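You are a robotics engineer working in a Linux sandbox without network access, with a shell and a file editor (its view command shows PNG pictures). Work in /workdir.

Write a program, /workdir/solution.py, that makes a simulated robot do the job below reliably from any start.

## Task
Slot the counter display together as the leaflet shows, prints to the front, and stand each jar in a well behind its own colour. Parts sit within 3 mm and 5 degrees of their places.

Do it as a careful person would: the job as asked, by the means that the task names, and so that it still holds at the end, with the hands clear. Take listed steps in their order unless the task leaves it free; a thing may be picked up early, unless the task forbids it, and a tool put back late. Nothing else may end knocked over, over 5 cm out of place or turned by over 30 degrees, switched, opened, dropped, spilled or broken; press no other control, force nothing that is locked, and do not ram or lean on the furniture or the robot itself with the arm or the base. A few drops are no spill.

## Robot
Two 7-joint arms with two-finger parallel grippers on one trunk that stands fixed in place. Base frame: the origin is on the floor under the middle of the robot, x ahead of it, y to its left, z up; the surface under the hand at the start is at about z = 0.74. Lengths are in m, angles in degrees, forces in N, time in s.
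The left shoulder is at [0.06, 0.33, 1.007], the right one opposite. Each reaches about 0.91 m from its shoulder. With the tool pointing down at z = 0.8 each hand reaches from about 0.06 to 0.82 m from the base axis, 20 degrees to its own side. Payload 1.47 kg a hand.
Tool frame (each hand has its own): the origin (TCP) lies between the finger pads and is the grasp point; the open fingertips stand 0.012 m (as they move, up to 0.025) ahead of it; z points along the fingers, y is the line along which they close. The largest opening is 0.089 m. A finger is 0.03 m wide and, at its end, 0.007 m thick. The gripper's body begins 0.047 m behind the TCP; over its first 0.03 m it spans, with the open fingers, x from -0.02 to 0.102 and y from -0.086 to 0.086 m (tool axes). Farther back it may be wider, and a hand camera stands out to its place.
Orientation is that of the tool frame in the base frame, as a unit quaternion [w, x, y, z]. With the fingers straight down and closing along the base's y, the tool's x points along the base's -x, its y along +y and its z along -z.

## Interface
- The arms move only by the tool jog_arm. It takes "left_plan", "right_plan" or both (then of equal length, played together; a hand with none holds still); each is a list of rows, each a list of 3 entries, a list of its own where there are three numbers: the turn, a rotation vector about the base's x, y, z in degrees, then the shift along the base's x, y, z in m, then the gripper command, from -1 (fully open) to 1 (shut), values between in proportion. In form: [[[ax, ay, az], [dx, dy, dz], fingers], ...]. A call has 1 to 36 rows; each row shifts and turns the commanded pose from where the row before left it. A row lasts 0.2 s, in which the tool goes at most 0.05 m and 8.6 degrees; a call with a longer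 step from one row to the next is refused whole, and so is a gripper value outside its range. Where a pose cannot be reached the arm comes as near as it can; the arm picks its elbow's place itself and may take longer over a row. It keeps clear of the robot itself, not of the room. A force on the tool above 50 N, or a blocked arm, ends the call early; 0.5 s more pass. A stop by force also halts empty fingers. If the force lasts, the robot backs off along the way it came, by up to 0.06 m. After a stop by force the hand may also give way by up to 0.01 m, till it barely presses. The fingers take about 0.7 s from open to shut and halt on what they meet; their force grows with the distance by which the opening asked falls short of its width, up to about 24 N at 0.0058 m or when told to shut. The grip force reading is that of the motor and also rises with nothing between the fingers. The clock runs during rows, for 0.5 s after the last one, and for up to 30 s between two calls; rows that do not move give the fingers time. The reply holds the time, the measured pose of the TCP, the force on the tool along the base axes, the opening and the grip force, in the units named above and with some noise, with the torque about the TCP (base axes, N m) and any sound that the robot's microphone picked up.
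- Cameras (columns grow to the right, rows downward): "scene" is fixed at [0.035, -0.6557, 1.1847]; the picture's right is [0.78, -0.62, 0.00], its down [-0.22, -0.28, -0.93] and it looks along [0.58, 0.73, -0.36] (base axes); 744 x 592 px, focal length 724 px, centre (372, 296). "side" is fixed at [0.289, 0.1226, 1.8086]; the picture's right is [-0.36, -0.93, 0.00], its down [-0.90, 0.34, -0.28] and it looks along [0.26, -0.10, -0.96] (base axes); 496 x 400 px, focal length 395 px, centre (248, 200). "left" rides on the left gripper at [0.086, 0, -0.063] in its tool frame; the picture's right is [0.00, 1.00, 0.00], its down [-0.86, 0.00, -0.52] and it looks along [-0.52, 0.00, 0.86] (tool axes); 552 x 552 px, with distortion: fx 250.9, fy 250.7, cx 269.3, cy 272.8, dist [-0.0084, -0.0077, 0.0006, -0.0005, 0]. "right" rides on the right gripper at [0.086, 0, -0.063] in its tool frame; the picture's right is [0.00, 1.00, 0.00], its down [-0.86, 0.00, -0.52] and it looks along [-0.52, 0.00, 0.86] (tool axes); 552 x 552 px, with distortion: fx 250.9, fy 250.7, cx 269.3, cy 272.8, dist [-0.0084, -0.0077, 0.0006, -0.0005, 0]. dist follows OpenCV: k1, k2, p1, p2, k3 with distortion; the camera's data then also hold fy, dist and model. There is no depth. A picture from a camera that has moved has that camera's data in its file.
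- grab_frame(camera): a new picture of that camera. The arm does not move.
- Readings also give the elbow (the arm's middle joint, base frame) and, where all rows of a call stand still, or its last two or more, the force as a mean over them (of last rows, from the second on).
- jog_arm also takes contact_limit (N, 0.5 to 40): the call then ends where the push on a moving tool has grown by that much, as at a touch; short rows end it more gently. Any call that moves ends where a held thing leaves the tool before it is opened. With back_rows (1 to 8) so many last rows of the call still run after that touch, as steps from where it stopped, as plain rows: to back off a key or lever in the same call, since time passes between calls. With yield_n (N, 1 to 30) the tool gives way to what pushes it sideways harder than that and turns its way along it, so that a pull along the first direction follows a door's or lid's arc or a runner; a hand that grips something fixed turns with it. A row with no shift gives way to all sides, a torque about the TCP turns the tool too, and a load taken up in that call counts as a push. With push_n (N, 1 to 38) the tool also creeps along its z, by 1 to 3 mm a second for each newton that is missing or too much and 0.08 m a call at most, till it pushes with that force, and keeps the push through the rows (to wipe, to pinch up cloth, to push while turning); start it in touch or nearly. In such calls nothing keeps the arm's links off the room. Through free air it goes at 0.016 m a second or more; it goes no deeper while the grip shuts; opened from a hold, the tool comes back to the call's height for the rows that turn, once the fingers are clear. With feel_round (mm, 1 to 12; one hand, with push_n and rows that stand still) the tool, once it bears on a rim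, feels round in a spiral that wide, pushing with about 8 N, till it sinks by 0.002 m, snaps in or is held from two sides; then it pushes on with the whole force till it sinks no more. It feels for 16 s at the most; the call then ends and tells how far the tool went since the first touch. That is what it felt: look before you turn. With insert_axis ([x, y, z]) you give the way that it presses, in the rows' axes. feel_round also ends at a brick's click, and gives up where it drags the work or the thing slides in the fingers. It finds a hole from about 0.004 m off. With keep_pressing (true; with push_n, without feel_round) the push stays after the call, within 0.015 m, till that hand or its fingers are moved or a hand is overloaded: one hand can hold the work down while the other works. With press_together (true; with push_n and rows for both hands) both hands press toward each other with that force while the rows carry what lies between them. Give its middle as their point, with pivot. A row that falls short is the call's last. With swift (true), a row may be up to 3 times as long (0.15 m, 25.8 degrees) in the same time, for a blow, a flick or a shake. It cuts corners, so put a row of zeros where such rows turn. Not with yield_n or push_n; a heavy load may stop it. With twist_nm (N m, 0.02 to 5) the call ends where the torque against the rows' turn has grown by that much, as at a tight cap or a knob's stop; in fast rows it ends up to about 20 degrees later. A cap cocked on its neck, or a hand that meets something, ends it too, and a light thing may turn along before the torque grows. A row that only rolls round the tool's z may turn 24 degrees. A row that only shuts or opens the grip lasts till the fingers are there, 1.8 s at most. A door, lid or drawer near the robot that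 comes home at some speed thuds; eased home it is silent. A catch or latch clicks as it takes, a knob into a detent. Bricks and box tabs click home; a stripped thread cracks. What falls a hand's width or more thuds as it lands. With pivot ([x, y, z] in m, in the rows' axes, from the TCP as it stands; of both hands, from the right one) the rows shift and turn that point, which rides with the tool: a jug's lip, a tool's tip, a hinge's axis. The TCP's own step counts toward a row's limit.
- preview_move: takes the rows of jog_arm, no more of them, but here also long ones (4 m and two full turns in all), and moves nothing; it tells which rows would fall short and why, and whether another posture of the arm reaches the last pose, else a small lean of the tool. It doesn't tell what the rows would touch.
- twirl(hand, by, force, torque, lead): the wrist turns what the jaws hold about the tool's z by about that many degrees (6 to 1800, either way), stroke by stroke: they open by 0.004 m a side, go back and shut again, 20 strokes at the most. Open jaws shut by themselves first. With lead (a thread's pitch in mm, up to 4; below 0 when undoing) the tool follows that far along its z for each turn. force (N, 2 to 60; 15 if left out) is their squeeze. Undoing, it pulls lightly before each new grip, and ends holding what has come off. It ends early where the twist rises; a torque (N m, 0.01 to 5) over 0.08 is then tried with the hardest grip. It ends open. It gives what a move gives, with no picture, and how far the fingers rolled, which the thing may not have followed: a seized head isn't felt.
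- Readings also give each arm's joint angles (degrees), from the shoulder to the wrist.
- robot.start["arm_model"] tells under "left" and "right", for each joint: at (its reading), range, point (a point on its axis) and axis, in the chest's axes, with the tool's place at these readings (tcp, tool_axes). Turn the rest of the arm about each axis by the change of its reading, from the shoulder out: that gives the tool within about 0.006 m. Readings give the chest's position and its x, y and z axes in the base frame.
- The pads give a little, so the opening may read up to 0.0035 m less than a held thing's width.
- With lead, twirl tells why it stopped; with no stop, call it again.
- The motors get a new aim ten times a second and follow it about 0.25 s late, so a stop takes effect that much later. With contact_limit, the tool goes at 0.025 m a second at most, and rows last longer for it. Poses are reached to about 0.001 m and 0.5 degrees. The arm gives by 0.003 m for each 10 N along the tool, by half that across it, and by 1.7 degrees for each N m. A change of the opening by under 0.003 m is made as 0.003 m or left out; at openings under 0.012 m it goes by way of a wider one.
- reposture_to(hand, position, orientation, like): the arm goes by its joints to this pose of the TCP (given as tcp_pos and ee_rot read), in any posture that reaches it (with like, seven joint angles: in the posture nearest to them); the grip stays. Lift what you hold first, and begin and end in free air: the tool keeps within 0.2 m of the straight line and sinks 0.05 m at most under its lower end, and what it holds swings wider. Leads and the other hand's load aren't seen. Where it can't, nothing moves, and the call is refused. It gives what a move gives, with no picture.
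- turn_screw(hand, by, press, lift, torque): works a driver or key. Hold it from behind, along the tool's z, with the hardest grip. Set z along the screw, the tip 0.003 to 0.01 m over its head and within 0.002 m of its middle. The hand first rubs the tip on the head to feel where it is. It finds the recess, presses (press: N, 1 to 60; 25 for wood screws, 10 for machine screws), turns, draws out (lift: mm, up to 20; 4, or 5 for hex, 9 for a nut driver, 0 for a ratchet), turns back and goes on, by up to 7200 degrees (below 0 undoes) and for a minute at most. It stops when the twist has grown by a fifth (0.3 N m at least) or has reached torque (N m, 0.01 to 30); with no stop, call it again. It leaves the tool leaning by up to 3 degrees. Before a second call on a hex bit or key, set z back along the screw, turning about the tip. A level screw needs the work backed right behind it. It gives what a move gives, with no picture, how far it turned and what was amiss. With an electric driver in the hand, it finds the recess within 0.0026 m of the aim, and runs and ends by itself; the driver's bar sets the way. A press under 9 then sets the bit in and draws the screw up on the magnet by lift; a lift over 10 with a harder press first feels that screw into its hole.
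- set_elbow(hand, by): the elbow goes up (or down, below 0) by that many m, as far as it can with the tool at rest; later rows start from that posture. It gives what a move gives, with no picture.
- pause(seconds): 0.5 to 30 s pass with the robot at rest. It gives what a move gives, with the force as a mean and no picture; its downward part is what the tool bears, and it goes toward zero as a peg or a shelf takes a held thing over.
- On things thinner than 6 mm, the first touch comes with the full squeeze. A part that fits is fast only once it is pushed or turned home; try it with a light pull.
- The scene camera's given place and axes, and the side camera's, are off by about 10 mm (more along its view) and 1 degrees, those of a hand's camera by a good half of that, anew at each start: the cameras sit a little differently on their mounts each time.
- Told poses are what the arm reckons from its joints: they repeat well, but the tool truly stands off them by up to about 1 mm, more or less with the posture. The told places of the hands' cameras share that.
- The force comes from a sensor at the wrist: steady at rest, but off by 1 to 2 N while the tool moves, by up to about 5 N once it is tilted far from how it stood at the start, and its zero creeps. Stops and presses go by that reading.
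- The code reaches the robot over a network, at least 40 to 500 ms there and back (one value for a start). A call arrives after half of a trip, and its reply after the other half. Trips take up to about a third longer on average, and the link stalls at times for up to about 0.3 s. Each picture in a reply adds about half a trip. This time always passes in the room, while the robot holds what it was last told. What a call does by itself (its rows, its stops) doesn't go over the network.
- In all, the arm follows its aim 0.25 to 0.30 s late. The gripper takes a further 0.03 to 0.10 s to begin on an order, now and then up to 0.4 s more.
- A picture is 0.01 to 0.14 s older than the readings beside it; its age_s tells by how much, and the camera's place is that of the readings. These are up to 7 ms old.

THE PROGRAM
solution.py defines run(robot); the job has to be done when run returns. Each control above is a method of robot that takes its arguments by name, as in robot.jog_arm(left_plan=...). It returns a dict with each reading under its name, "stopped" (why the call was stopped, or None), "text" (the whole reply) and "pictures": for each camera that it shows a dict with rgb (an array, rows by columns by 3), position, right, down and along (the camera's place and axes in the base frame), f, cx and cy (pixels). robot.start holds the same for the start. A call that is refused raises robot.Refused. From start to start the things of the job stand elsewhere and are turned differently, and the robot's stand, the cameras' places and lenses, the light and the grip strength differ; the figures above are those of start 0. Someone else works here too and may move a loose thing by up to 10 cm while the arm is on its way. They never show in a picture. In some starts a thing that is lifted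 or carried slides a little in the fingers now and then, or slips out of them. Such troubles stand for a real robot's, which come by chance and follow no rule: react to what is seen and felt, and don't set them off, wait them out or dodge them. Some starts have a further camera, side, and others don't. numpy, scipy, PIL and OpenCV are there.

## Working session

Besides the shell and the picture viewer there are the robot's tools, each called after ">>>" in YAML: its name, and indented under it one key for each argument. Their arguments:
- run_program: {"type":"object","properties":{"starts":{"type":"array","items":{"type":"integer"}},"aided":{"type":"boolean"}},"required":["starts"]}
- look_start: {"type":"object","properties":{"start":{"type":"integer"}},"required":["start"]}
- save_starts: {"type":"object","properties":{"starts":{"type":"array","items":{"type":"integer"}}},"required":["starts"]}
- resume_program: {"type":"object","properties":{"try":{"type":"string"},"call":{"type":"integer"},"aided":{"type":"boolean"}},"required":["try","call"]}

Start 0 reads:
time_s: 0.0
left_tcp_pos: [0.3637, 0.1449, 1.0939]
left_ee_rot: [0.0, -0.001, 1.0, -0.001]
left_wrist_force: [0.0, 0.0, 0.0]
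left_torque: [0.0, 0.0, 0.0]
left_opening: 0.0888
left_grasp_force: 0.1
left_joint angles: [57.2, -25.3, -19.8, 118.9, -8.3, 85.2, -140.1]
left_elbow: [0.031, 0.4079, 1.2929]
right_tcp_pos: [0.4106, -0.213, 1.0214]
right_ee_rot: [0.0, 0.0, 1.0, 0.0]
right_wrist_force: [0.0, 0.0, 0.0]
right_torque: [0.0, 0.0, 0.0]
right_opening: 0.0888
right_grasp_force: 0.0
right_joint angles: [65.0, -28.1, -38.5, 128.3, -17.7, 75.1, -145.4]
right_elbow: [0.0469, -0.4359, 1.2851]
chest position: [-0.0, -0.0001, 1.007]
chest axes: [[1.0, 0.0004, 0.0], [-0.0004, 1.0, 0.0], [0.0, 0.0, 1.0]]
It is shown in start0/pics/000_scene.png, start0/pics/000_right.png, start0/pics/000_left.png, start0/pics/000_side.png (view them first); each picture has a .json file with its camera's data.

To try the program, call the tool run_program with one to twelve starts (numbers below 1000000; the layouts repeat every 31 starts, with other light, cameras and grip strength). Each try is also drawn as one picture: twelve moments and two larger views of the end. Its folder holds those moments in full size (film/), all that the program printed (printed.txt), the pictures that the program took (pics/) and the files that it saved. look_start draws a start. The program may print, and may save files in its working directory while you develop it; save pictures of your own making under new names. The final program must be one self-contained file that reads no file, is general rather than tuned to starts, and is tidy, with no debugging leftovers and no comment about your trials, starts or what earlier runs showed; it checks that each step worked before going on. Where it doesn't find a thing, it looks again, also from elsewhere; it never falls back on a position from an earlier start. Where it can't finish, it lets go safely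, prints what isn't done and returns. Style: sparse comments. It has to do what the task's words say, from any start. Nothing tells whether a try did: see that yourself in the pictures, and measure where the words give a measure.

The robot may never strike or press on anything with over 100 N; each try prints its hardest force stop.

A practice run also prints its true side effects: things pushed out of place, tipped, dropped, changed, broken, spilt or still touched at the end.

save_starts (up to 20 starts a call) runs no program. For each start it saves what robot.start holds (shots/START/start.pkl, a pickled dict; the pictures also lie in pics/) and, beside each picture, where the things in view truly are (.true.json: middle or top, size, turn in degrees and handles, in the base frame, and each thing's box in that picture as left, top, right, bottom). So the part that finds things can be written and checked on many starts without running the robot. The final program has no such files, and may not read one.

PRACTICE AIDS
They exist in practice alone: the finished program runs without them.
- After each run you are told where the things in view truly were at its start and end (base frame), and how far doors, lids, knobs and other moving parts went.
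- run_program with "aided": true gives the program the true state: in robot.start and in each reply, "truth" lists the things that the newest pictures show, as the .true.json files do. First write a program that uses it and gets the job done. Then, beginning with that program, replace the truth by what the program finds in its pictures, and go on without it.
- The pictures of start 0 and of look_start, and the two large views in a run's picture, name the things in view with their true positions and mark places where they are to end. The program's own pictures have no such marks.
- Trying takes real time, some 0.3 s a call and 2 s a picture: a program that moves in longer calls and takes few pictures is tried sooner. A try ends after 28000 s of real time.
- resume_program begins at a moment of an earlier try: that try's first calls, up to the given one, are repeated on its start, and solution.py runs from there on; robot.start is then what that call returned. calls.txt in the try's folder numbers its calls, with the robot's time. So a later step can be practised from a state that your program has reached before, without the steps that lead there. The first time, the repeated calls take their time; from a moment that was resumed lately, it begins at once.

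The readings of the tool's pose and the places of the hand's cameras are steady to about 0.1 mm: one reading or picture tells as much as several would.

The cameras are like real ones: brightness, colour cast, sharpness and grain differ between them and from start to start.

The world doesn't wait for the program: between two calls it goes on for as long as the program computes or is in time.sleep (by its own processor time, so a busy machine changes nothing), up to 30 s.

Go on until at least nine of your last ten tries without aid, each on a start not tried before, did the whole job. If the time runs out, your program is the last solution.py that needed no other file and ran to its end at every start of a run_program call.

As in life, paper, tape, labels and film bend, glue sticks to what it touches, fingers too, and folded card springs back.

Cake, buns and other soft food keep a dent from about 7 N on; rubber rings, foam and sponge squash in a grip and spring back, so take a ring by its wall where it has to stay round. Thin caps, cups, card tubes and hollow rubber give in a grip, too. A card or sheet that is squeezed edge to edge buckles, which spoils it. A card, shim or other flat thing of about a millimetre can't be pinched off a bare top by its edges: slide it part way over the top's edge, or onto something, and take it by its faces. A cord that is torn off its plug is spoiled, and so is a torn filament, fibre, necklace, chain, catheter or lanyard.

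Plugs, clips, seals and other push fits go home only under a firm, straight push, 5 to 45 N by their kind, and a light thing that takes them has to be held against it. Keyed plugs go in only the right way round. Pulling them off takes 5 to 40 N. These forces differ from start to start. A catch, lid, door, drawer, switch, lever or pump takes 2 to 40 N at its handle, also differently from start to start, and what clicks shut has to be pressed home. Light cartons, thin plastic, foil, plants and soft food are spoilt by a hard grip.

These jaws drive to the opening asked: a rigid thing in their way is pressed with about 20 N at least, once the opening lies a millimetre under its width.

```bash
cd /workdir; ls -laR . | head -50; for f in start0/pics/*.json; do echo $f; cat $f; echo; done; nproc; free -g; python3 -c "import cv2, scipy, numpy; print(cv2.__version__, scipy.__version__, numpy.__version__)"
```

```text
.:
total 16
drwxr-xr-x  4 agent agent 4096 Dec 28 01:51 .
drwxr-xr-x 22 root  root  4096 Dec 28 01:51 ..
drwxr-xr-x  2 agent agent 4096 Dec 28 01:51 pics
drwxr-xr-x  3 agent agent 4096 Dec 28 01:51 start0

./pics:
total 8
drwxr-xr-x 2 agent agent 4096 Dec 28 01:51 .
drwxr-xr-x 4 agent agent 4096 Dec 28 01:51 ..

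./start0:
total 12
drwxr-xr-x 3 agent agent 4096 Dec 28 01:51 .
drwxr-xr-x 4 agent agent 4096 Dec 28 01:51 ..
drwxr-xr-x 2 agent agent 4096 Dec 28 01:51 pics

./start0/pics:
total 1920
drwxr-xr-x 2 agent agent   4096 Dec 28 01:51 .
drwxr-xr-x 3 agent agent   4096 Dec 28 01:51 ..
-rw-r--r-- 1 agent agent    276 Jan  1  1970 000_left.json
-rw-r--r-- 1 agent agent 388552 Jan  1  1970 000_left.png
-rw-r--r-- 1 agent agent    276 Jan  1  1970 000_right.json
-rw-r--r-- 1 agent agent 435080 Jan  1  1970 000_right.png
-rw-r--r-- 1 agent agent    198 Jan  1  1970 000_scene.json
-rw-r--r-- 1 agent agent 760893 Jan  1  1970 000_scene.png
-rw-r--r-- 1 agent agent    194 Jan  1  1970 000_side.json
-rw-r--r-- 1 agent agent 349973 Jan  1  1970 000_side.png
start0/pics/000_left.json
{"position": [0.2772, 0.1443, 1.1563], "right": [-0.0013, 1.0, -0.0003], "down": [0.8566, 0.0013, 0.5162], "along": [0.5162, 0.0004, -0.8566], "f": 250.9, "cx": 269.3, "cy": 272.8, "fy": 250.7, "dist": [-0.0084, -0.0077, 0.0006, -0.0005, 0], "model": "radial", "age_s": 0.103}
start0/pics/000_right.json
{"position": [0.3254, -0.2122, 1.0851], "right": [-0.0009, 1.0, 0.0009], "down": [0.8562, 0.0003, 0.5166], "along": [0.5166, 0.0011, -0.8562], "f": 250.9, "cx": 269.3, "cy": 272.8, "fy": 250.7, "dist": [-0.0084, -0.0077, 0.0006, -0.0005, 0], "model": "radial", "age_s": 0.073}
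start0/pics/000_scene.json
{"position": [0.035, -0.6557, 1.1847], "right": [0.7847, -0.6198, 0.0], "down": [-0.2236, -0.2831, -0.9327], "along": [0.5781, 0.7319, -0.3607], "f": 723.5, "cx": 372.0, "cy": 296.0, "age_s": 0.072}
start0/pics/000_side.json
{"position": [0.289, 0.1226, 1.8086], "right": [-0.3558, -0.9346, 0.0], "down": [-0.8977, 0.3417, -0.2782], "along": [0.26, -0.099, -0.9605], "f": 394.8, "cx": 248.0, "cy": 200.0, "age_s": 0.08}
2
               total        used        free      shared  buff/cache   available
Mem:               3           0           3           0           0           3
Swap:              0           0           0
4.12.0 1.16.1 2.3.5
```

View /workdir/start0/pics/000_scene.png

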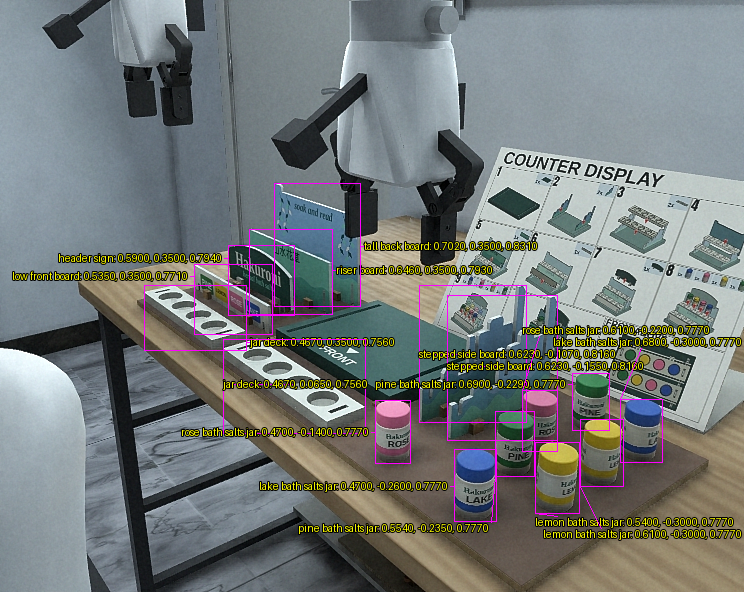

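View /workdir/start0/pics/000_right.png

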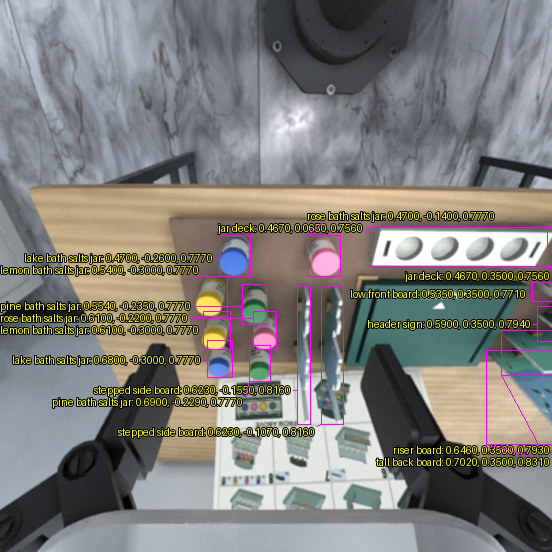

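View /workdir/start0/pics/000_left.png

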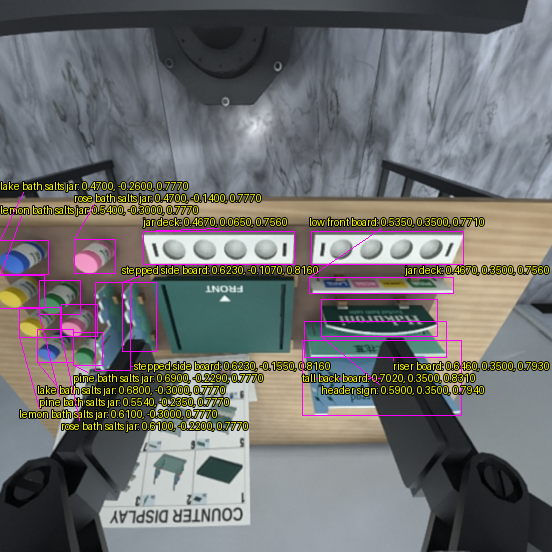

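View /workdir/start0/pics/000_side.png

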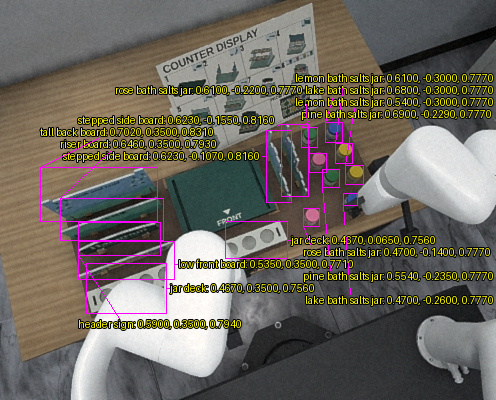

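>>> save_starts:
  starts: [0,1,2,3,4,5,6,7,8,9,10,11,12,13,14,15]

```text
shots/0: start.pkl, pics/000_scene.true.json, pics/000_right.true.json, pics/000_left.true.json, pics/000_side.true.json
shots/1: start.pkl, pics/000_scene.true.json, pics/000_right.true.json, pics/000_left.true.json, pics/000_side.true.json
shots/2: start.pkl, pics/000_scene.true.json, pics/000_right.true.json, pics/000_left.true.json, pics/000_side.true.json
shots/3: start.pkl, pics/000_scene.true.json, pics/000_right.true.json, pics/000_left.true.json, pics/000_side.true.json
shots/4: start.pkl, pics/000_scene.true.json, pics/000_right.true.json, pics/000_left.true.json, pics/000_side.true.json
shots/5: start.pkl, pics/000_scene.true.json, pics/000_right.true.json, pics/000_left.true.json, pics/000_side.true.json
shots/6: start.pkl, pics/000_scene.true.json, pics/000_right.true.json, pics/000_left.true.json, pics/000_side.true.json
shots/7: start.pkl, pics/000_scene.true.json, pics/000_right.true.json, pics/000_left.true.json, pics/000_side.true.json
shots/8: start.pkl, pics/000_scene.true.json, pics/000_right.true.json, pics/000_left.true.json, pics/000_side.true.json
shots/9: start.pkl, pics/000_scene.true.json, pics/000_right.true.json, pics/000_left.true.json, pics/000_side.true.json
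shots/10: start.pkl, pics/000_scene.true.json, pics/000_right.true.json, pics/000_left.true.json, pics/000_side.true.json
shots/11: start.pkl, pics/000_scene.true.json, pics/000_right.true.json, pics/000_left.true.json, pics/000_side.true.json
shots/12: start.pkl, pics/000_scene.true.json, pics/000_right.true.json, pics/000_left.true.json, pics/000_side.true.json
shots/13: start.pkl, pics/000_scene.true.json, pics/000_right.true.json, pics/000_left.true.json, pics/000_side.true.json
shots/14: start.pkl, pics/000_scene.true.json, pics/000_right.true.json, pics/000_left.true.json, pics/000_side.true.json
shots/15: start.pkl, pics/000_scene.true.json, pics/000_right.true.json, pics/000_left.true.json, pics/000_side.true.json
```

```bash
cd /workdir; ls shots/0 shots/0/pics; cat shots/0/pics/000_scene.true.json; echo; python3 -c "
import pickle
s=pickle.load(open('shots/0/start.pkl','rb'))
for k,v in s.items():
    if k!='pictures': print(k, v)
print({k:list(v.keys()) for k,v in s['pictures'].items()})
"
```

```text
shots/0:
pics
start.pkl

shots/0/pics:
000_left.json
000_left.png
000_left.true.json
000_right.json
000_right.png
000_right.true.json
000_scene.json
000_scene.png
000_scene.true.json
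000_side.json
000_side.png
000_side.true.json
{"time_s": 0.0, "things": [{"name": "stepped side board", "centre": [0.623, -0.107, 0.816], "size": [0.005, 0.168, 0.134], "yaw": -90.0, "tilt": 0, "foot_top_z": [0.749, 0.883], "box": [419, 285, 526, 422]}, {"name": "stepped side board", "centre": [0.623, -0.155, 0.816], "size": [0.005, 0.168, 0.134], "yaw": -90.0, "tilt": 0, "foot_top_z": [0.749, 0.883], "box": [447, 295, 557, 440]}, {"name": "jar deck", "centre": [0.467, 0.35, 0.756], "size": [0.25, 0.054, 0.015], "yaw": -90.0, "tilt": 0, "foot_top_z": [0.749, 0.764], "box": [144, 285, 246, 350]}, {"name": "jar deck", "centre": [0.467, 0.065, 0.756], "size": [0.25, 0.054, 0.015], "yaw": -90.0, "tilt": 0, "foot_top_z": [0.749, 0.764], "box": [223, 339, 365, 433]}, {"name": "low front board", "centre": [0.535, 0.35, 0.771], "size": [0.25, 0.005, 0.044], "yaw": -90.0, "tilt": 0, "foot_top_z": [0.749, 0.793], "box": [194, 264, 272, 334]}, {"name": "riser board", "centre": [0.646, 0.35, 0.793], "size": [0.25, 0.005, 0.089], "yaw": -90.0, "tilt": 0, "foot_top_z": [0.749, 0.838], "box": [249, 229, 332, 314]}, {"name": "tall back board", "centre": [0.702, 0.35, 0.831], "size": [0.25, 0.005, 0.165], "yaw": -90.0, "tilt": 0, "foot_top_z": [0.749, 0.914], "box": [274, 183, 360, 306]}, {"name": "header sign", "centre": [0.59, 0.35, 0.794], "size": [0.2, 0.012, 0.091], "yaw": -90.0, "tilt": 0, "foot_top_z": [0.749, 0.84], "box": [228, 245, 294, 315]}, {"name": "pine bath salts jar", "centre": [0.69, -0.229, 0.777], "size": [0.036, 0.036, 0.057], "yaw": -142.0, "tilt": 0, "foot_top_z": [0.749, 0.806], "box": [572, 373, 609, 430]}, {"name": "lemon bath salts jar", "centre": [0.54, -0.3, 0.777], "size": [0.036, 0.036, 0.057], "yaw": -77.0, "tilt": 0, "foot_top_z": [0.749, 0.806], "box": [535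, 442, 579, 513]}, {"name": "rose bath salts jar", "centre": [0.47, -0.14, 0.777], "size": [0.036, 0.036, 0.057], "yaw": -100.0, "tilt": 0, "foot_top_z": [0.749, 0.806], "box": [375, 400, 410, 463]}, {"name": "lake bath salts jar", "centre": [0.68, -0.3, 0.777], "size": [0.036, 0.036, 0.057], "yaw": -73.0, "tilt": 0, "foot_top_z": [0.749, 0.806], "box": [620, 399, 662, 462]}, {"name": "pine bath salts jar", "centre": [0.554, -0.235, 0.777], "size": [0.036, 0.036, 0.057], "yaw": -119.0, "tilt": 0, "foot_top_z": [0.749, 0.806], "box": [495, 411, 534, 476]}, {"name": "lemon bath salts jar", "centre": [0.61, -0.3, 0.777], "size": [0.036, 0.036, 0.057], "yaw": -69.0, "tilt": 0, "foot_top_z": [0.749, 0.806], "box": [580, 419, 623, 486]}, {"name": "rose bath salts jar", "centre": [0.61, -0.22, 0.777], "size": [0.036, 0.036, 0.057], "yaw": -92.0, "tilt": 0, "foot_top_z": [0.749, 0.806], "box": [522, 390, 557, 451]}, {"name": "lake bath salts jar", "centre": [0.47, -0.26, 0.777], "size": [0.036, 0.036, 0.057], "yaw": -115.0, "tilt": 0, "foot_top_z": [0.749, 0.806], "box": [454, 449, 496, 521]}]}
stopped None
text time_s: 0.0
left_tcp_pos: [0.3637, 0.1449, 1.0939]
left_ee_rot: [0.0, -0.001, 1.0, -0.001]
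left_wrist_force: [0.0, 0.0, 0.0]
left_torque: [0.0, 0.0, 0.0]
left_opening: 0.0888
left_grasp_force: 0.1
left_joint angles: [57.2, -25.3, -19.8, 118.9, -8.3, 85.2, -140.1]
left_elbow: [0.031, 0.4079, 1.2929]
right_tcp_pos: [0.4106, -0.213, 1.0214]
right_ee_rot: [0.0, 0.0, 1.0, 0.0]
right_wrist_force: [0.0, 0.0, 0.0]
right_torque: [0.0, 0.0, 0.0]
right_opening: 0.0888
right_grasp_force: 0.0
right_joint angles: [65.0, -28.1, -38.5, 128.3, -17.7, 75.1, -145.4]
right_elbow: [0.0469, -0.4359, 1.2851]
chest position: [-0.0, -0.0001, 1.007]
chest axes: [[1.0, 0.0004, 0.0], [-0.0004, 1.0, 0.0], [0.0, 0.0, 1.0]]
time_s 0.0
left_tcp_pos [0.3637, 0.1449, 1.0939]
left_ee_rot [0.0, -0.001, 1.0, -0.001]
left_wrist_force [0.0, 0.0, 0.0]
left_torque [0.0, 0.0, 0.0]
left_opening 0.0888
left_grasp_force 0.1
left_joint angles [57.2, -25.3, -19.8, 118.9, -8.3, 85.2, -140.1]
left_elbow [0.031, 0.4079, 1.2929]
right_tcp_pos [0.4106, -0.213, 1.0214]
right_ee_rot [0.0, 0.0, 1.0, 0.0]
right_wrist_force [0.0, 0.0, 0.0]
right_torque [0.0, 0.0, 0.0]
right_opening 0.0888
right_grasp_force 0.0
right_joint angles [65.0, -28.1, -38.5, 128.3, -17.7, 75.1, -145.4]
right_elbow [0.0469, -0.4359, 1.2851]
chest position [-0.0, -0.0001, 1.007]
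chest axes [[1.0, 0.0004, 0.0], [-0.0004, 1.0, 0.0], [0.0, 0.0, 1.0]]
arm_model {'left': {'at': [57.17, -25.35, -19.83, 118.86, -8.34, 85.18, -140.12], 'range': [[-175.0, 175.0], [-116.0, 118.0], [-175.0, 175.0], [-3.0, 181.0], [-175.0, 175.0], [-95.0, 178.0], [-175.0, 175.0]], 'point': [[0.06, 0.33, 0.0], [0.06, 0.33, 0.0], [-0.008, 0.4354, 0.2648], [0.0312, 0.4075, 0.2859], [0.3054, 0.1935, 0.3337], [0.3054, 0.1935, 0.3337], [0.3638, 0.1448, 0.2368]], 'axis': [[0.0, 0.0, -1.0], [0.8403, 0.5421, 0.0], [0.2321, -0.3597, -0.9037], [0.6243, 0.7676, -0.1452], [-0.7653, 0.6382, 0.0835], [0.6404, 0.768, -0.0008], [0.0001, 0.0009, 1.0]], 'slides': [False, False, False, False, False, False, False], 'tcp': [0.3638, 0.1446, 0.087], 'tool_axes': [[-1.0, -0.001, 0.0001], [-0.001, 1.0, -0.0009], [-0.0001, -0.0009, -1.0]]}, 'right': {'at': [65.01, -28.14, -38.49, 128.29, -17.7, 75.1, -145.37], 'range': [[-175.0, 175.0], [-116.0, 118.0], [-175.0, 175.0], [-3.0, 181.0], [-175.0, 175.0], [-95.0, 178.0], [-175.0, 175.0]], 'point': [[0.06, -0.33, 0.0], [0.06, -0.33, 0.0], [0.0016, -0.4553, 0.2584], [0.0465, -0.4362, 0.2777], [0.3478, -0.2566, 0.2612], [0.3478, -0.2566, 0.2612], [0.4104, -0.2134, 0.1643]], 'axis': [[0.0, 0.0, 1.0], [-0.9064, 0.4224, 0.0], [-0.1992, -0.4275, 0.8818], [-0.4776, 0.8281, 0.2936], [0.7951, 0.5496, -0.2566], [-0.5687, 0.8226, -0.0002], [0.0006, 0.0001, -1.0]], 'slides': [False, False, False, False, False, False, False], 'tcp': [0.4105, -0.2133, 0.0145], 'tool_axes': [[-1.0, -0.0005, -0.0006], [-0.0005, 1.0, 0.0001], [0.0006, 0.0001, -1.0]]}}
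{'scene': ['position', 'right', 'down', 'along', 'f', 'cx', 'cy', 'age_s', 'rgb'], 'right': ['position', 'right', 'down', 'along', 'f', 'cx', 'cy', 'fy', 'dist', 'model', 'age_s', 'rgb'], 'left': ['position', 'right', 'down', 'along', 'f', 'cx', 'cy', 'fy', 'dist', 'model', 'age_s', 'rgb'], 'side': ['position', 'right', 'down', 'along', 'f', 'cx', 'cy', 'age_s', 'rgb']}
```

>>> save_starts:
  starts: [16,17,18,19,20,21,22,23,24,25,26,27,28,29,30]

```text
shots/16: start.pkl, pics/000_scene.true.json, pics/000_right.true.json, pics/000_left.true.json, pics/000_side.true.json
shots/17: start.pkl, pics/000_scene.true.json, pics/000_right.true.json, pics/000_left.true.json, pics/000_side.true.json
shots/18: start.pkl, pics/000_scene.true.json, pics/000_right.true.json, pics/000_left.true.json, pics/000_side.true.json
shots/19: start.pkl, pics/000_scene.true.json, pics/000_right.true.json, pics/000_left.true.json, pics/000_side.true.json
shots/20: start.pkl, pics/000_scene.true.json, pics/000_right.true.json, pics/000_left.true.json, pics/000_side.true.json
shots/21: start.pkl, pics/000_scene.true.json, pics/000_right.true.json, pics/000_left.true.json, pics/000_side.true.json
shots/22: start.pkl, pics/000_scene.true.json, pics/000_right.true.json, pics/000_left.true.json, pics/000_side.true.json
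shots/23: start.pkl, pics/000_scene.true.json, pics/000_right.true.json, pics/000_left.true.json, pics/000_side.true.json
shots/24: start.pkl, pics/000_scene.true.json, pics/000_right.true.json, pics/000_left.true.json, pics/000_side.true.json
shots/25: start.pkl, pics/000_scene.true.json, pics/000_right.true.json, pics/000_left.true.json, pics/000_side.true.json
shots/26: start.pkl, pics/000_scene.true.json, pics/000_right.true.json, pics/000_left.true.json, pics/000_side.true.json
shots/27: start.pkl, pics/000_scene.true.json, pics/000_right.true.json, pics/000_left.true.json, pics/000_side.true.json
shots/28: start.pkl, pics/000_scene.true.json, pics/000_right.true.json, pics/000_left.true.json, pics/000_side.true.json
shots/29: start.pkl, pics/000_scene.true.json, pics/000_right.true.json, pics/000_left.true.json, pics/000_side.true.json
shots/30: start.pkl, pics/000_scene.true.json, pics/000_right.true.json, pics/000_left.true.json, pics/000_side.true.json
```

```bash
cd /workdir; mkdir -p v; cat > tools.py <<'E'
import pickle, json, numpy as np, cv2
def load(i): return pickle.load(open(f'/workdir/shots/{i}/start.pkl','rb'))
def truth(i):
    import glob
    T={}
    for f in glob.glob(f'/workdir/shots/{i}/pics/*.true.json'):
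        for t in json.load(open(f))['things']:
            T[(t['name'],tuple(t['centre']))]=t
    return list(T.values())
def save(n,im): cv2.imwrite(f'/workdir/v/{n}.png',np.ascontiguousarray(im[...,::-1]) if im.ndim==3 else im)
def grid(ims,c):
    h=max(i.shape[0] for i in ims); w=max(i.shape[1] for i in ims)
    r=(len(ims)+c-1)//c
    G=np.zeros((r*h,c*w,3),np.uint8)
    for k,i in enumerate(ims):
        if i.ndim==2: i=np.dstack([i]*3)
        G[k//c*h:k//c*h+i.shape[0],k%c*w:k%c*w+i.shape[1]]=i
    return G
E
python3 -c "
from tools import *
for i in range(31):
    s=load(i); T=truth(i)
    print(i, list(s['pictures']), s['left_tcp_pos'], s['right_tcp_pos'], s['pictures']['scene']['position'], s['chest position'], len(T))
    for t in sorted(T,key=lambda t:t['name']):
        if 'jar deck' in t['name'] or 'salts' not in t['name']: print('     ',t['name'][:12],t['centre'],t['size'],t['yaw'],t['tilt']) if i<6 else 0
s=load(0)
save('a',cv2.resize(s['pictures']['scene']['rgb'],None,fx=2,fy=2,interpolation=cv2.INTER_CUBIC))
save('b',grid([load(i)['pictures']['scene']['rgb'] for i in range(1,7)],3))
"
```

```text
0 ['scene', 'right', 'left', 'side'] [0.3637, 0.1449, 1.0939] [0.4106, -0.213, 1.0214] [ 0.035  -0.6557  1.1847] [-0.0, -0.0001, 1.007] 16
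      header sign [0.59, 0.35, 0.794] [0.2, 0.012, 0.091] -90.0 0
      jar deck [0.467, 0.35, 0.756] [0.25, 0.054, 0.015] -90.0 0
      jar deck [0.467, 0.065, 0.756] [0.25, 0.054, 0.015] -90.0 0
      low front bo [0.535, 0.35, 0.771] [0.25, 0.005, 0.044] -90.0 0
      riser board [0.646, 0.35, 0.793] [0.25, 0.005, 0.089] -90.0 0
      stepped side [0.623, -0.107, 0.816] [0.005, 0.168, 0.134] -90.0 0
      stepped side [0.623, -0.155, 0.816] [0.005, 0.168, 0.134] -90.0 0
      tall back bo [0.702, 0.35, 0.831] [0.25, 0.005, 0.165] -90.0 0
1 ['scene', 'right', 'left', 'side'] [0.4435, 0.133, 1.0393] [0.4199, -0.194, 1.0231] [ 0.2714 -0.7753  1.1833] [-0.0001, 0.0002, 1.0071] 16
      header sign [0.59, 0.35, 0.794] [0.2, 0.012, 0.091] -90.0 0
      jar deck [0.467, 0.35, 0.756] [0.25, 0.054, 0.015] -90.0 0
      jar deck [0.467, 0.065, 0.756] [0.25, 0.054, 0.015] -90.0 0
      low front bo [0.535, 0.35, 0.771] [0.25, 0.005, 0.044] -90.0 0
      riser board [0.646, 0.35, 0.793] [0.25, 0.005, 0.089] -90.0 0
      stepped side [0.623, -0.107, 0.816] [0.005, 0.168, 0.134] -90.0 0
      stepped side [0.623, -0.155, 0.816] [0.005, 0.168, 0.134] -90.0 0
      tall back bo [0.702, 0.35, 0.831] [0.25, 0.005, 0.165] -90.0 0
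2 ['scene', 'right', 'left', 'side'] [0.357, 0.1614, 1.1005] [0.4447, -0.1294, 1.0267] [ 0.0437 -0.53    1.1611] [0.0, -0.0001, 1.007] 16
      header sign [0.59, 0.45, 0.794] [0.2, 0.012, 0.091] -90.0 0
      jar deck [0.467, 0.45, 0.756] [0.25, 0.054, 0.015] -90.0 0
      jar deck [0.467, 0.165, 0.756] [0.25, 0.054, 0.015] -90.0 0
      low front bo [0.535, 0.45, 0.771] [0.25, 0.005, 0.044] -90.0 0
      riser board [0.646, 0.45, 0.793] [0.25, 0.005, 0.089] -90.0 0
      stepped side [0.623, -0.007, 0.816] [0.005, 0.168, 0.134] -90.0 0
      stepped side [0.623, -0.055, 0.816] [0.005, 0.168, 0.134] -90.0 0
      tall back bo [0.702, 0.45, 0.831] [0.25, 0.005, 0.165] -90.0 0
3 ['scene', 'right', 'left', 'side'] [0.4465, 0.1214, 1.0462] [0.4918, -0.2854, 1.0275] [ 0.2722 -0.73    1.1076] [-0.0, -0.0002, 1.007] 16
      header sign [0.64, 0.35, 0.794] [0.2, 0.012, 0.091] -90.0 0
      jar deck [0.517, 0.35, 0.756] [0.25, 0.054, 0.015] -90.0 0
      jar deck [0.517, 0.065, 0.756] [0.25, 0.054, 0.015] -90.0 0
      low front bo [0.585, 0.35, 0.771] [0.25, 0.005, 0.044] -90.0 0
      riser board [0.696, 0.35, 0.793] [0.25, 0.005, 0.089] -90.0 0
      stepped side [0.673, -0.107, 0.816] [0.005, 0.168, 0.134] -90.0 0
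      stepped side [0.673, -0.155, 0.816] [0.005, 0.168, 0.134] -90.0 0
      tall back bo [0.752, 0.35, 0.831] [0.25, 0.005, 0.165] -90.0 0
4 ['scene', 'right', 'left', 'side'] [0.3892, 0.0443, 1.0842] [0.4024, -0.3333, 1.0996] [ 0.254  -0.8322  1.2756] [-0.0001, 0.0001, 1.0071] 16
      header sign [0.64, 0.25, 0.794] [0.2, 0.012, 0.091] -90.0 0
      jar deck [0.517, 0.25, 0.756] [0.25, 0.054, 0.015] -90.0 0
      jar deck [0.517, -0.035, 0.756] [0.25, 0.054, 0.015] -90.0 0
      low front bo [0.585, 0.25, 0.771] [0.25, 0.005, 0.044] -90.0 0
      riser board [0.696, 0.25, 0.793] [0.25, 0.005, 0.089] -90.0 0
      stepped side [0.673, -0.207, 0.816] [0.005, 0.168, 0.134] -90.0 0
      stepped side [0.673, -0.255, 0.816] [0.005, 0.168, 0.134] -90.0 0
      tall back bo [0.752, 0.25, 0.831] [0.25, 0.005, 0.165] -90.0 0
5 ['scene', 'right', 'left', 'side'] [0.446, 0.1245, 1.0327] [0.4587, -0.1931, 0.9995] [ 0.4307 -0.754   1.2503] [-0.0001, 0.0, 1.0071] 16
      header sign [0.69, 0.35, 0.794] [0.2, 0.012, 0.091] -90.0 0
      jar deck [0.541, 0.383, 0.756] [0.25, 0.054, 0.015] 97.0 0
      jar deck [0.567, 0.065, 0.756] [0.25, 0.054, 0.015] -90.0 0
      low front bo [0.635, 0.35, 0.771] [0.25, 0.005, 0.044] -90.0 0
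      riser board [0.746, 0.35, 0.793] [0.25, 0.005, 0.089] -90.0 0
      stepped side [0.723, -0.107, 0.816] [0.005, 0.168, 0.134] -90.0 0
      stepped side [0.723, -0.155, 0.816] [0.005, 0.168, 0.134] -90.0 0
      tall back bo [0.802, 0.35, 0.831] [0.25, 0.005, 0.165] -90.0 0
6 ['scene', 'right', 'left', 'side'] [0.4374, 0.1525, 1.0413] [0.4382, -0.284, 1.0456] [ 0.1912 -0.7527  1.0777] [0.0, 0.0, 1.0069] 16
7 ['scene', 'right', 'left', 'side'] [0.4551, 0.0838, 1.0511] [0.4214, -0.3278, 1.0364] [ 0.1399 -0.8193  1.0892] [-0.0001, 0.0001, 1.0072] 16
8 ['scene', 'right', 'left', 'side'] [0.3761, 0.1074, 1.0855] [0.4131, -0.2089, 1.0906] [ 0.4971 -0.8693  1.0917] [-0.0, 0.0, 1.0071] 16
9 ['scene', 'right', 'left', 'side'] [0.4505, 0.1062, 1.0512] [0.4091, -0.2167, 1.0458] [ 0.2358 -0.7946  1.1907] [-0.0, -0.0, 1.007] 16
10 ['scene', 'right', 'left', 'side'] [0.39, 0.0322, 1.0954] [0.418, -0.3389, 1.0753] [-0.0759 -1.6099  1.2024] [-0.0001, -0.0001, 1.0069] 16
11 ['scene', 'right', 'left', 'side'] [0.3651, 0.142, 1.08] [0.4125, -0.2099, 1.0417] [ 0.3615 -0.8876  1.1371] [0.0001, -0.0001, 1.0069] 16
12 ['scene', 'right', 'left', 'side'] [0.3879, 0.0541, 1.0722] [0.4874, -0.2784, 1.0173] [ 0.1777 -1.2141  1.1275] [-0.0001, 0.0001, 1.0069] 16
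13 ['scene', 'right', 'left', 'side'] [0.4137, 0.2075, 1.0787] [0.4616, -0.6543, 1.0967] [ 0.0794 -0.9753  1.1177] [0.0001, -0.0001, 1.007] 16
14 ['scene', 'right', 'left', 'side'] [0.4421, 0.1371, 1.0078] [0.4007, -0.2311, 1.0702] [ 0.3546 -0.9177  1.1146] [-0.0, 0.0001, 1.007] 16
15 ['scene', 'right', 'left', 'side'] [0.3867, 0.0612, 1.0598] [0.3846, -0.2566, 1.0974] [ 0.0705 -1.1068  1.3651] [-0.0, -0.0002, 1.007] 16
16 ['scene', 'right', 'left', 'side'] [0.4166, 0.2016, 1.0214] [0.4375, -0.1514, 1.0329] [ 0.2386 -0.7912  1.0823] [-0.0001, -0.0001, 1.0071] 16
17 ['scene', 'right', 'left', 'side'] [0.3819, 0.0827, 1.0798] [0.4655, -0.4178, 1.0125] [ 0.4534 -0.9212  1.2186] [0.0, -0.0002, 1.0071] 16
18 ['scene', 'right', 'left', 'side'] [0.4393, 0.1477, 1.0254] [0.3937, -0.2425, 1.0523] [ 0.2565 -0.8064  1.1418] [-0.0001, 0.0001, 1.0072] 16
19 ['scene', 'right', 'left', 'side'] [0.3864, 0.0621, 1.0684] [0.3682, -0.2805, 1.086] [ 0.3806 -0.8224  1.2594] [0.0001, -0.0, 1.0069] 16
20 ['scene', 'right', 'left', 'side'] [0.4333, 0.163, 1.0154] [0.4348, -0.1581, 1.0303] [ 0.038  -0.9646  1.3197] [-0.0001, -0.0, 1.0069] 16
21 ['scene', 'right', 'left', 'side'] [0.3893, 0.0424, 1.1001] [0.3821, -0.2605, 1.1002] [-0.1116 -1.4542  1.2895] [0.0001, -0.0002, 1.007] 16
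22 ['scene', 'right', 'left', 'side'] [0.4281, 0.1762, 1.0082] [0.4414, -0.138, 1.0445] [-0.1986  1.1299  1.4334] [-0.0002, 0.0, 1.0069] 16
23 ['scene', 'right', 'left', 'side'] [0.4477, 0.1179, 0.992] [0.4762, -0.292, 1.0339] [ 0.4941 -0.7941  1.2309] [-0.0001, -0.0001, 1.0071] 16
24 ['scene', 'right', 'left', 'side'] [0.4918, 0.1013, 1.002] [0.4316, -0.2871, 1.0186] [ 0.0805 -1.4785  1.4683] [0.0001, 0.0002, 1.0071] 16
25 ['scene', 'right', 'left', 'side'] [0.371, 0.1266, 1.0763] [0.4484, -0.2904, 1.0073] [ 0.4153 -0.8819  1.1341] [0.0, -0.0, 1.0071] 16
26 ['scene', 'right', 'left', 'side'] [0.4574, 0.0718, 1.0132] [0.4729, -0.3829, 0.9924] [ 0.1042 -1.1523  1.1566] [0.0, -0.0001, 1.0069] 16
27 ['scene', 'right', 'left', 'side'] [0.3875, 0.0548, 1.0998] [0.4561, -0.3758, 1.0456] [-0.0606 -1.1011  1.3723] [0.0002, 0.0, 1.007] 16
28 ['scene', 'right', 'left', 'side'] [0.4169, 0.2014, 1.0304] [0.4326, -0.1651, 1.0321] [ 0.233  -0.6754  1.1794] [0.0001, 0.0, 1.0071] 16
29 ['scene', 'right', 'left', 'side'] [0.3898, 0.0401, 1.0764] [0.4537, -0.307, 1.0173] [0.179  1.4847 1.5712] [-0.0001, -0.0001, 1.0071] 16
30 ['scene', 'right', 'left', 'side'] [0.3817, 0.087, 1.0705] [0.4179, -0.3342, 1.0479] [ 0.0475 -0.698   1.1722] [0.0001, -0.0, 1.0072] 16
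```

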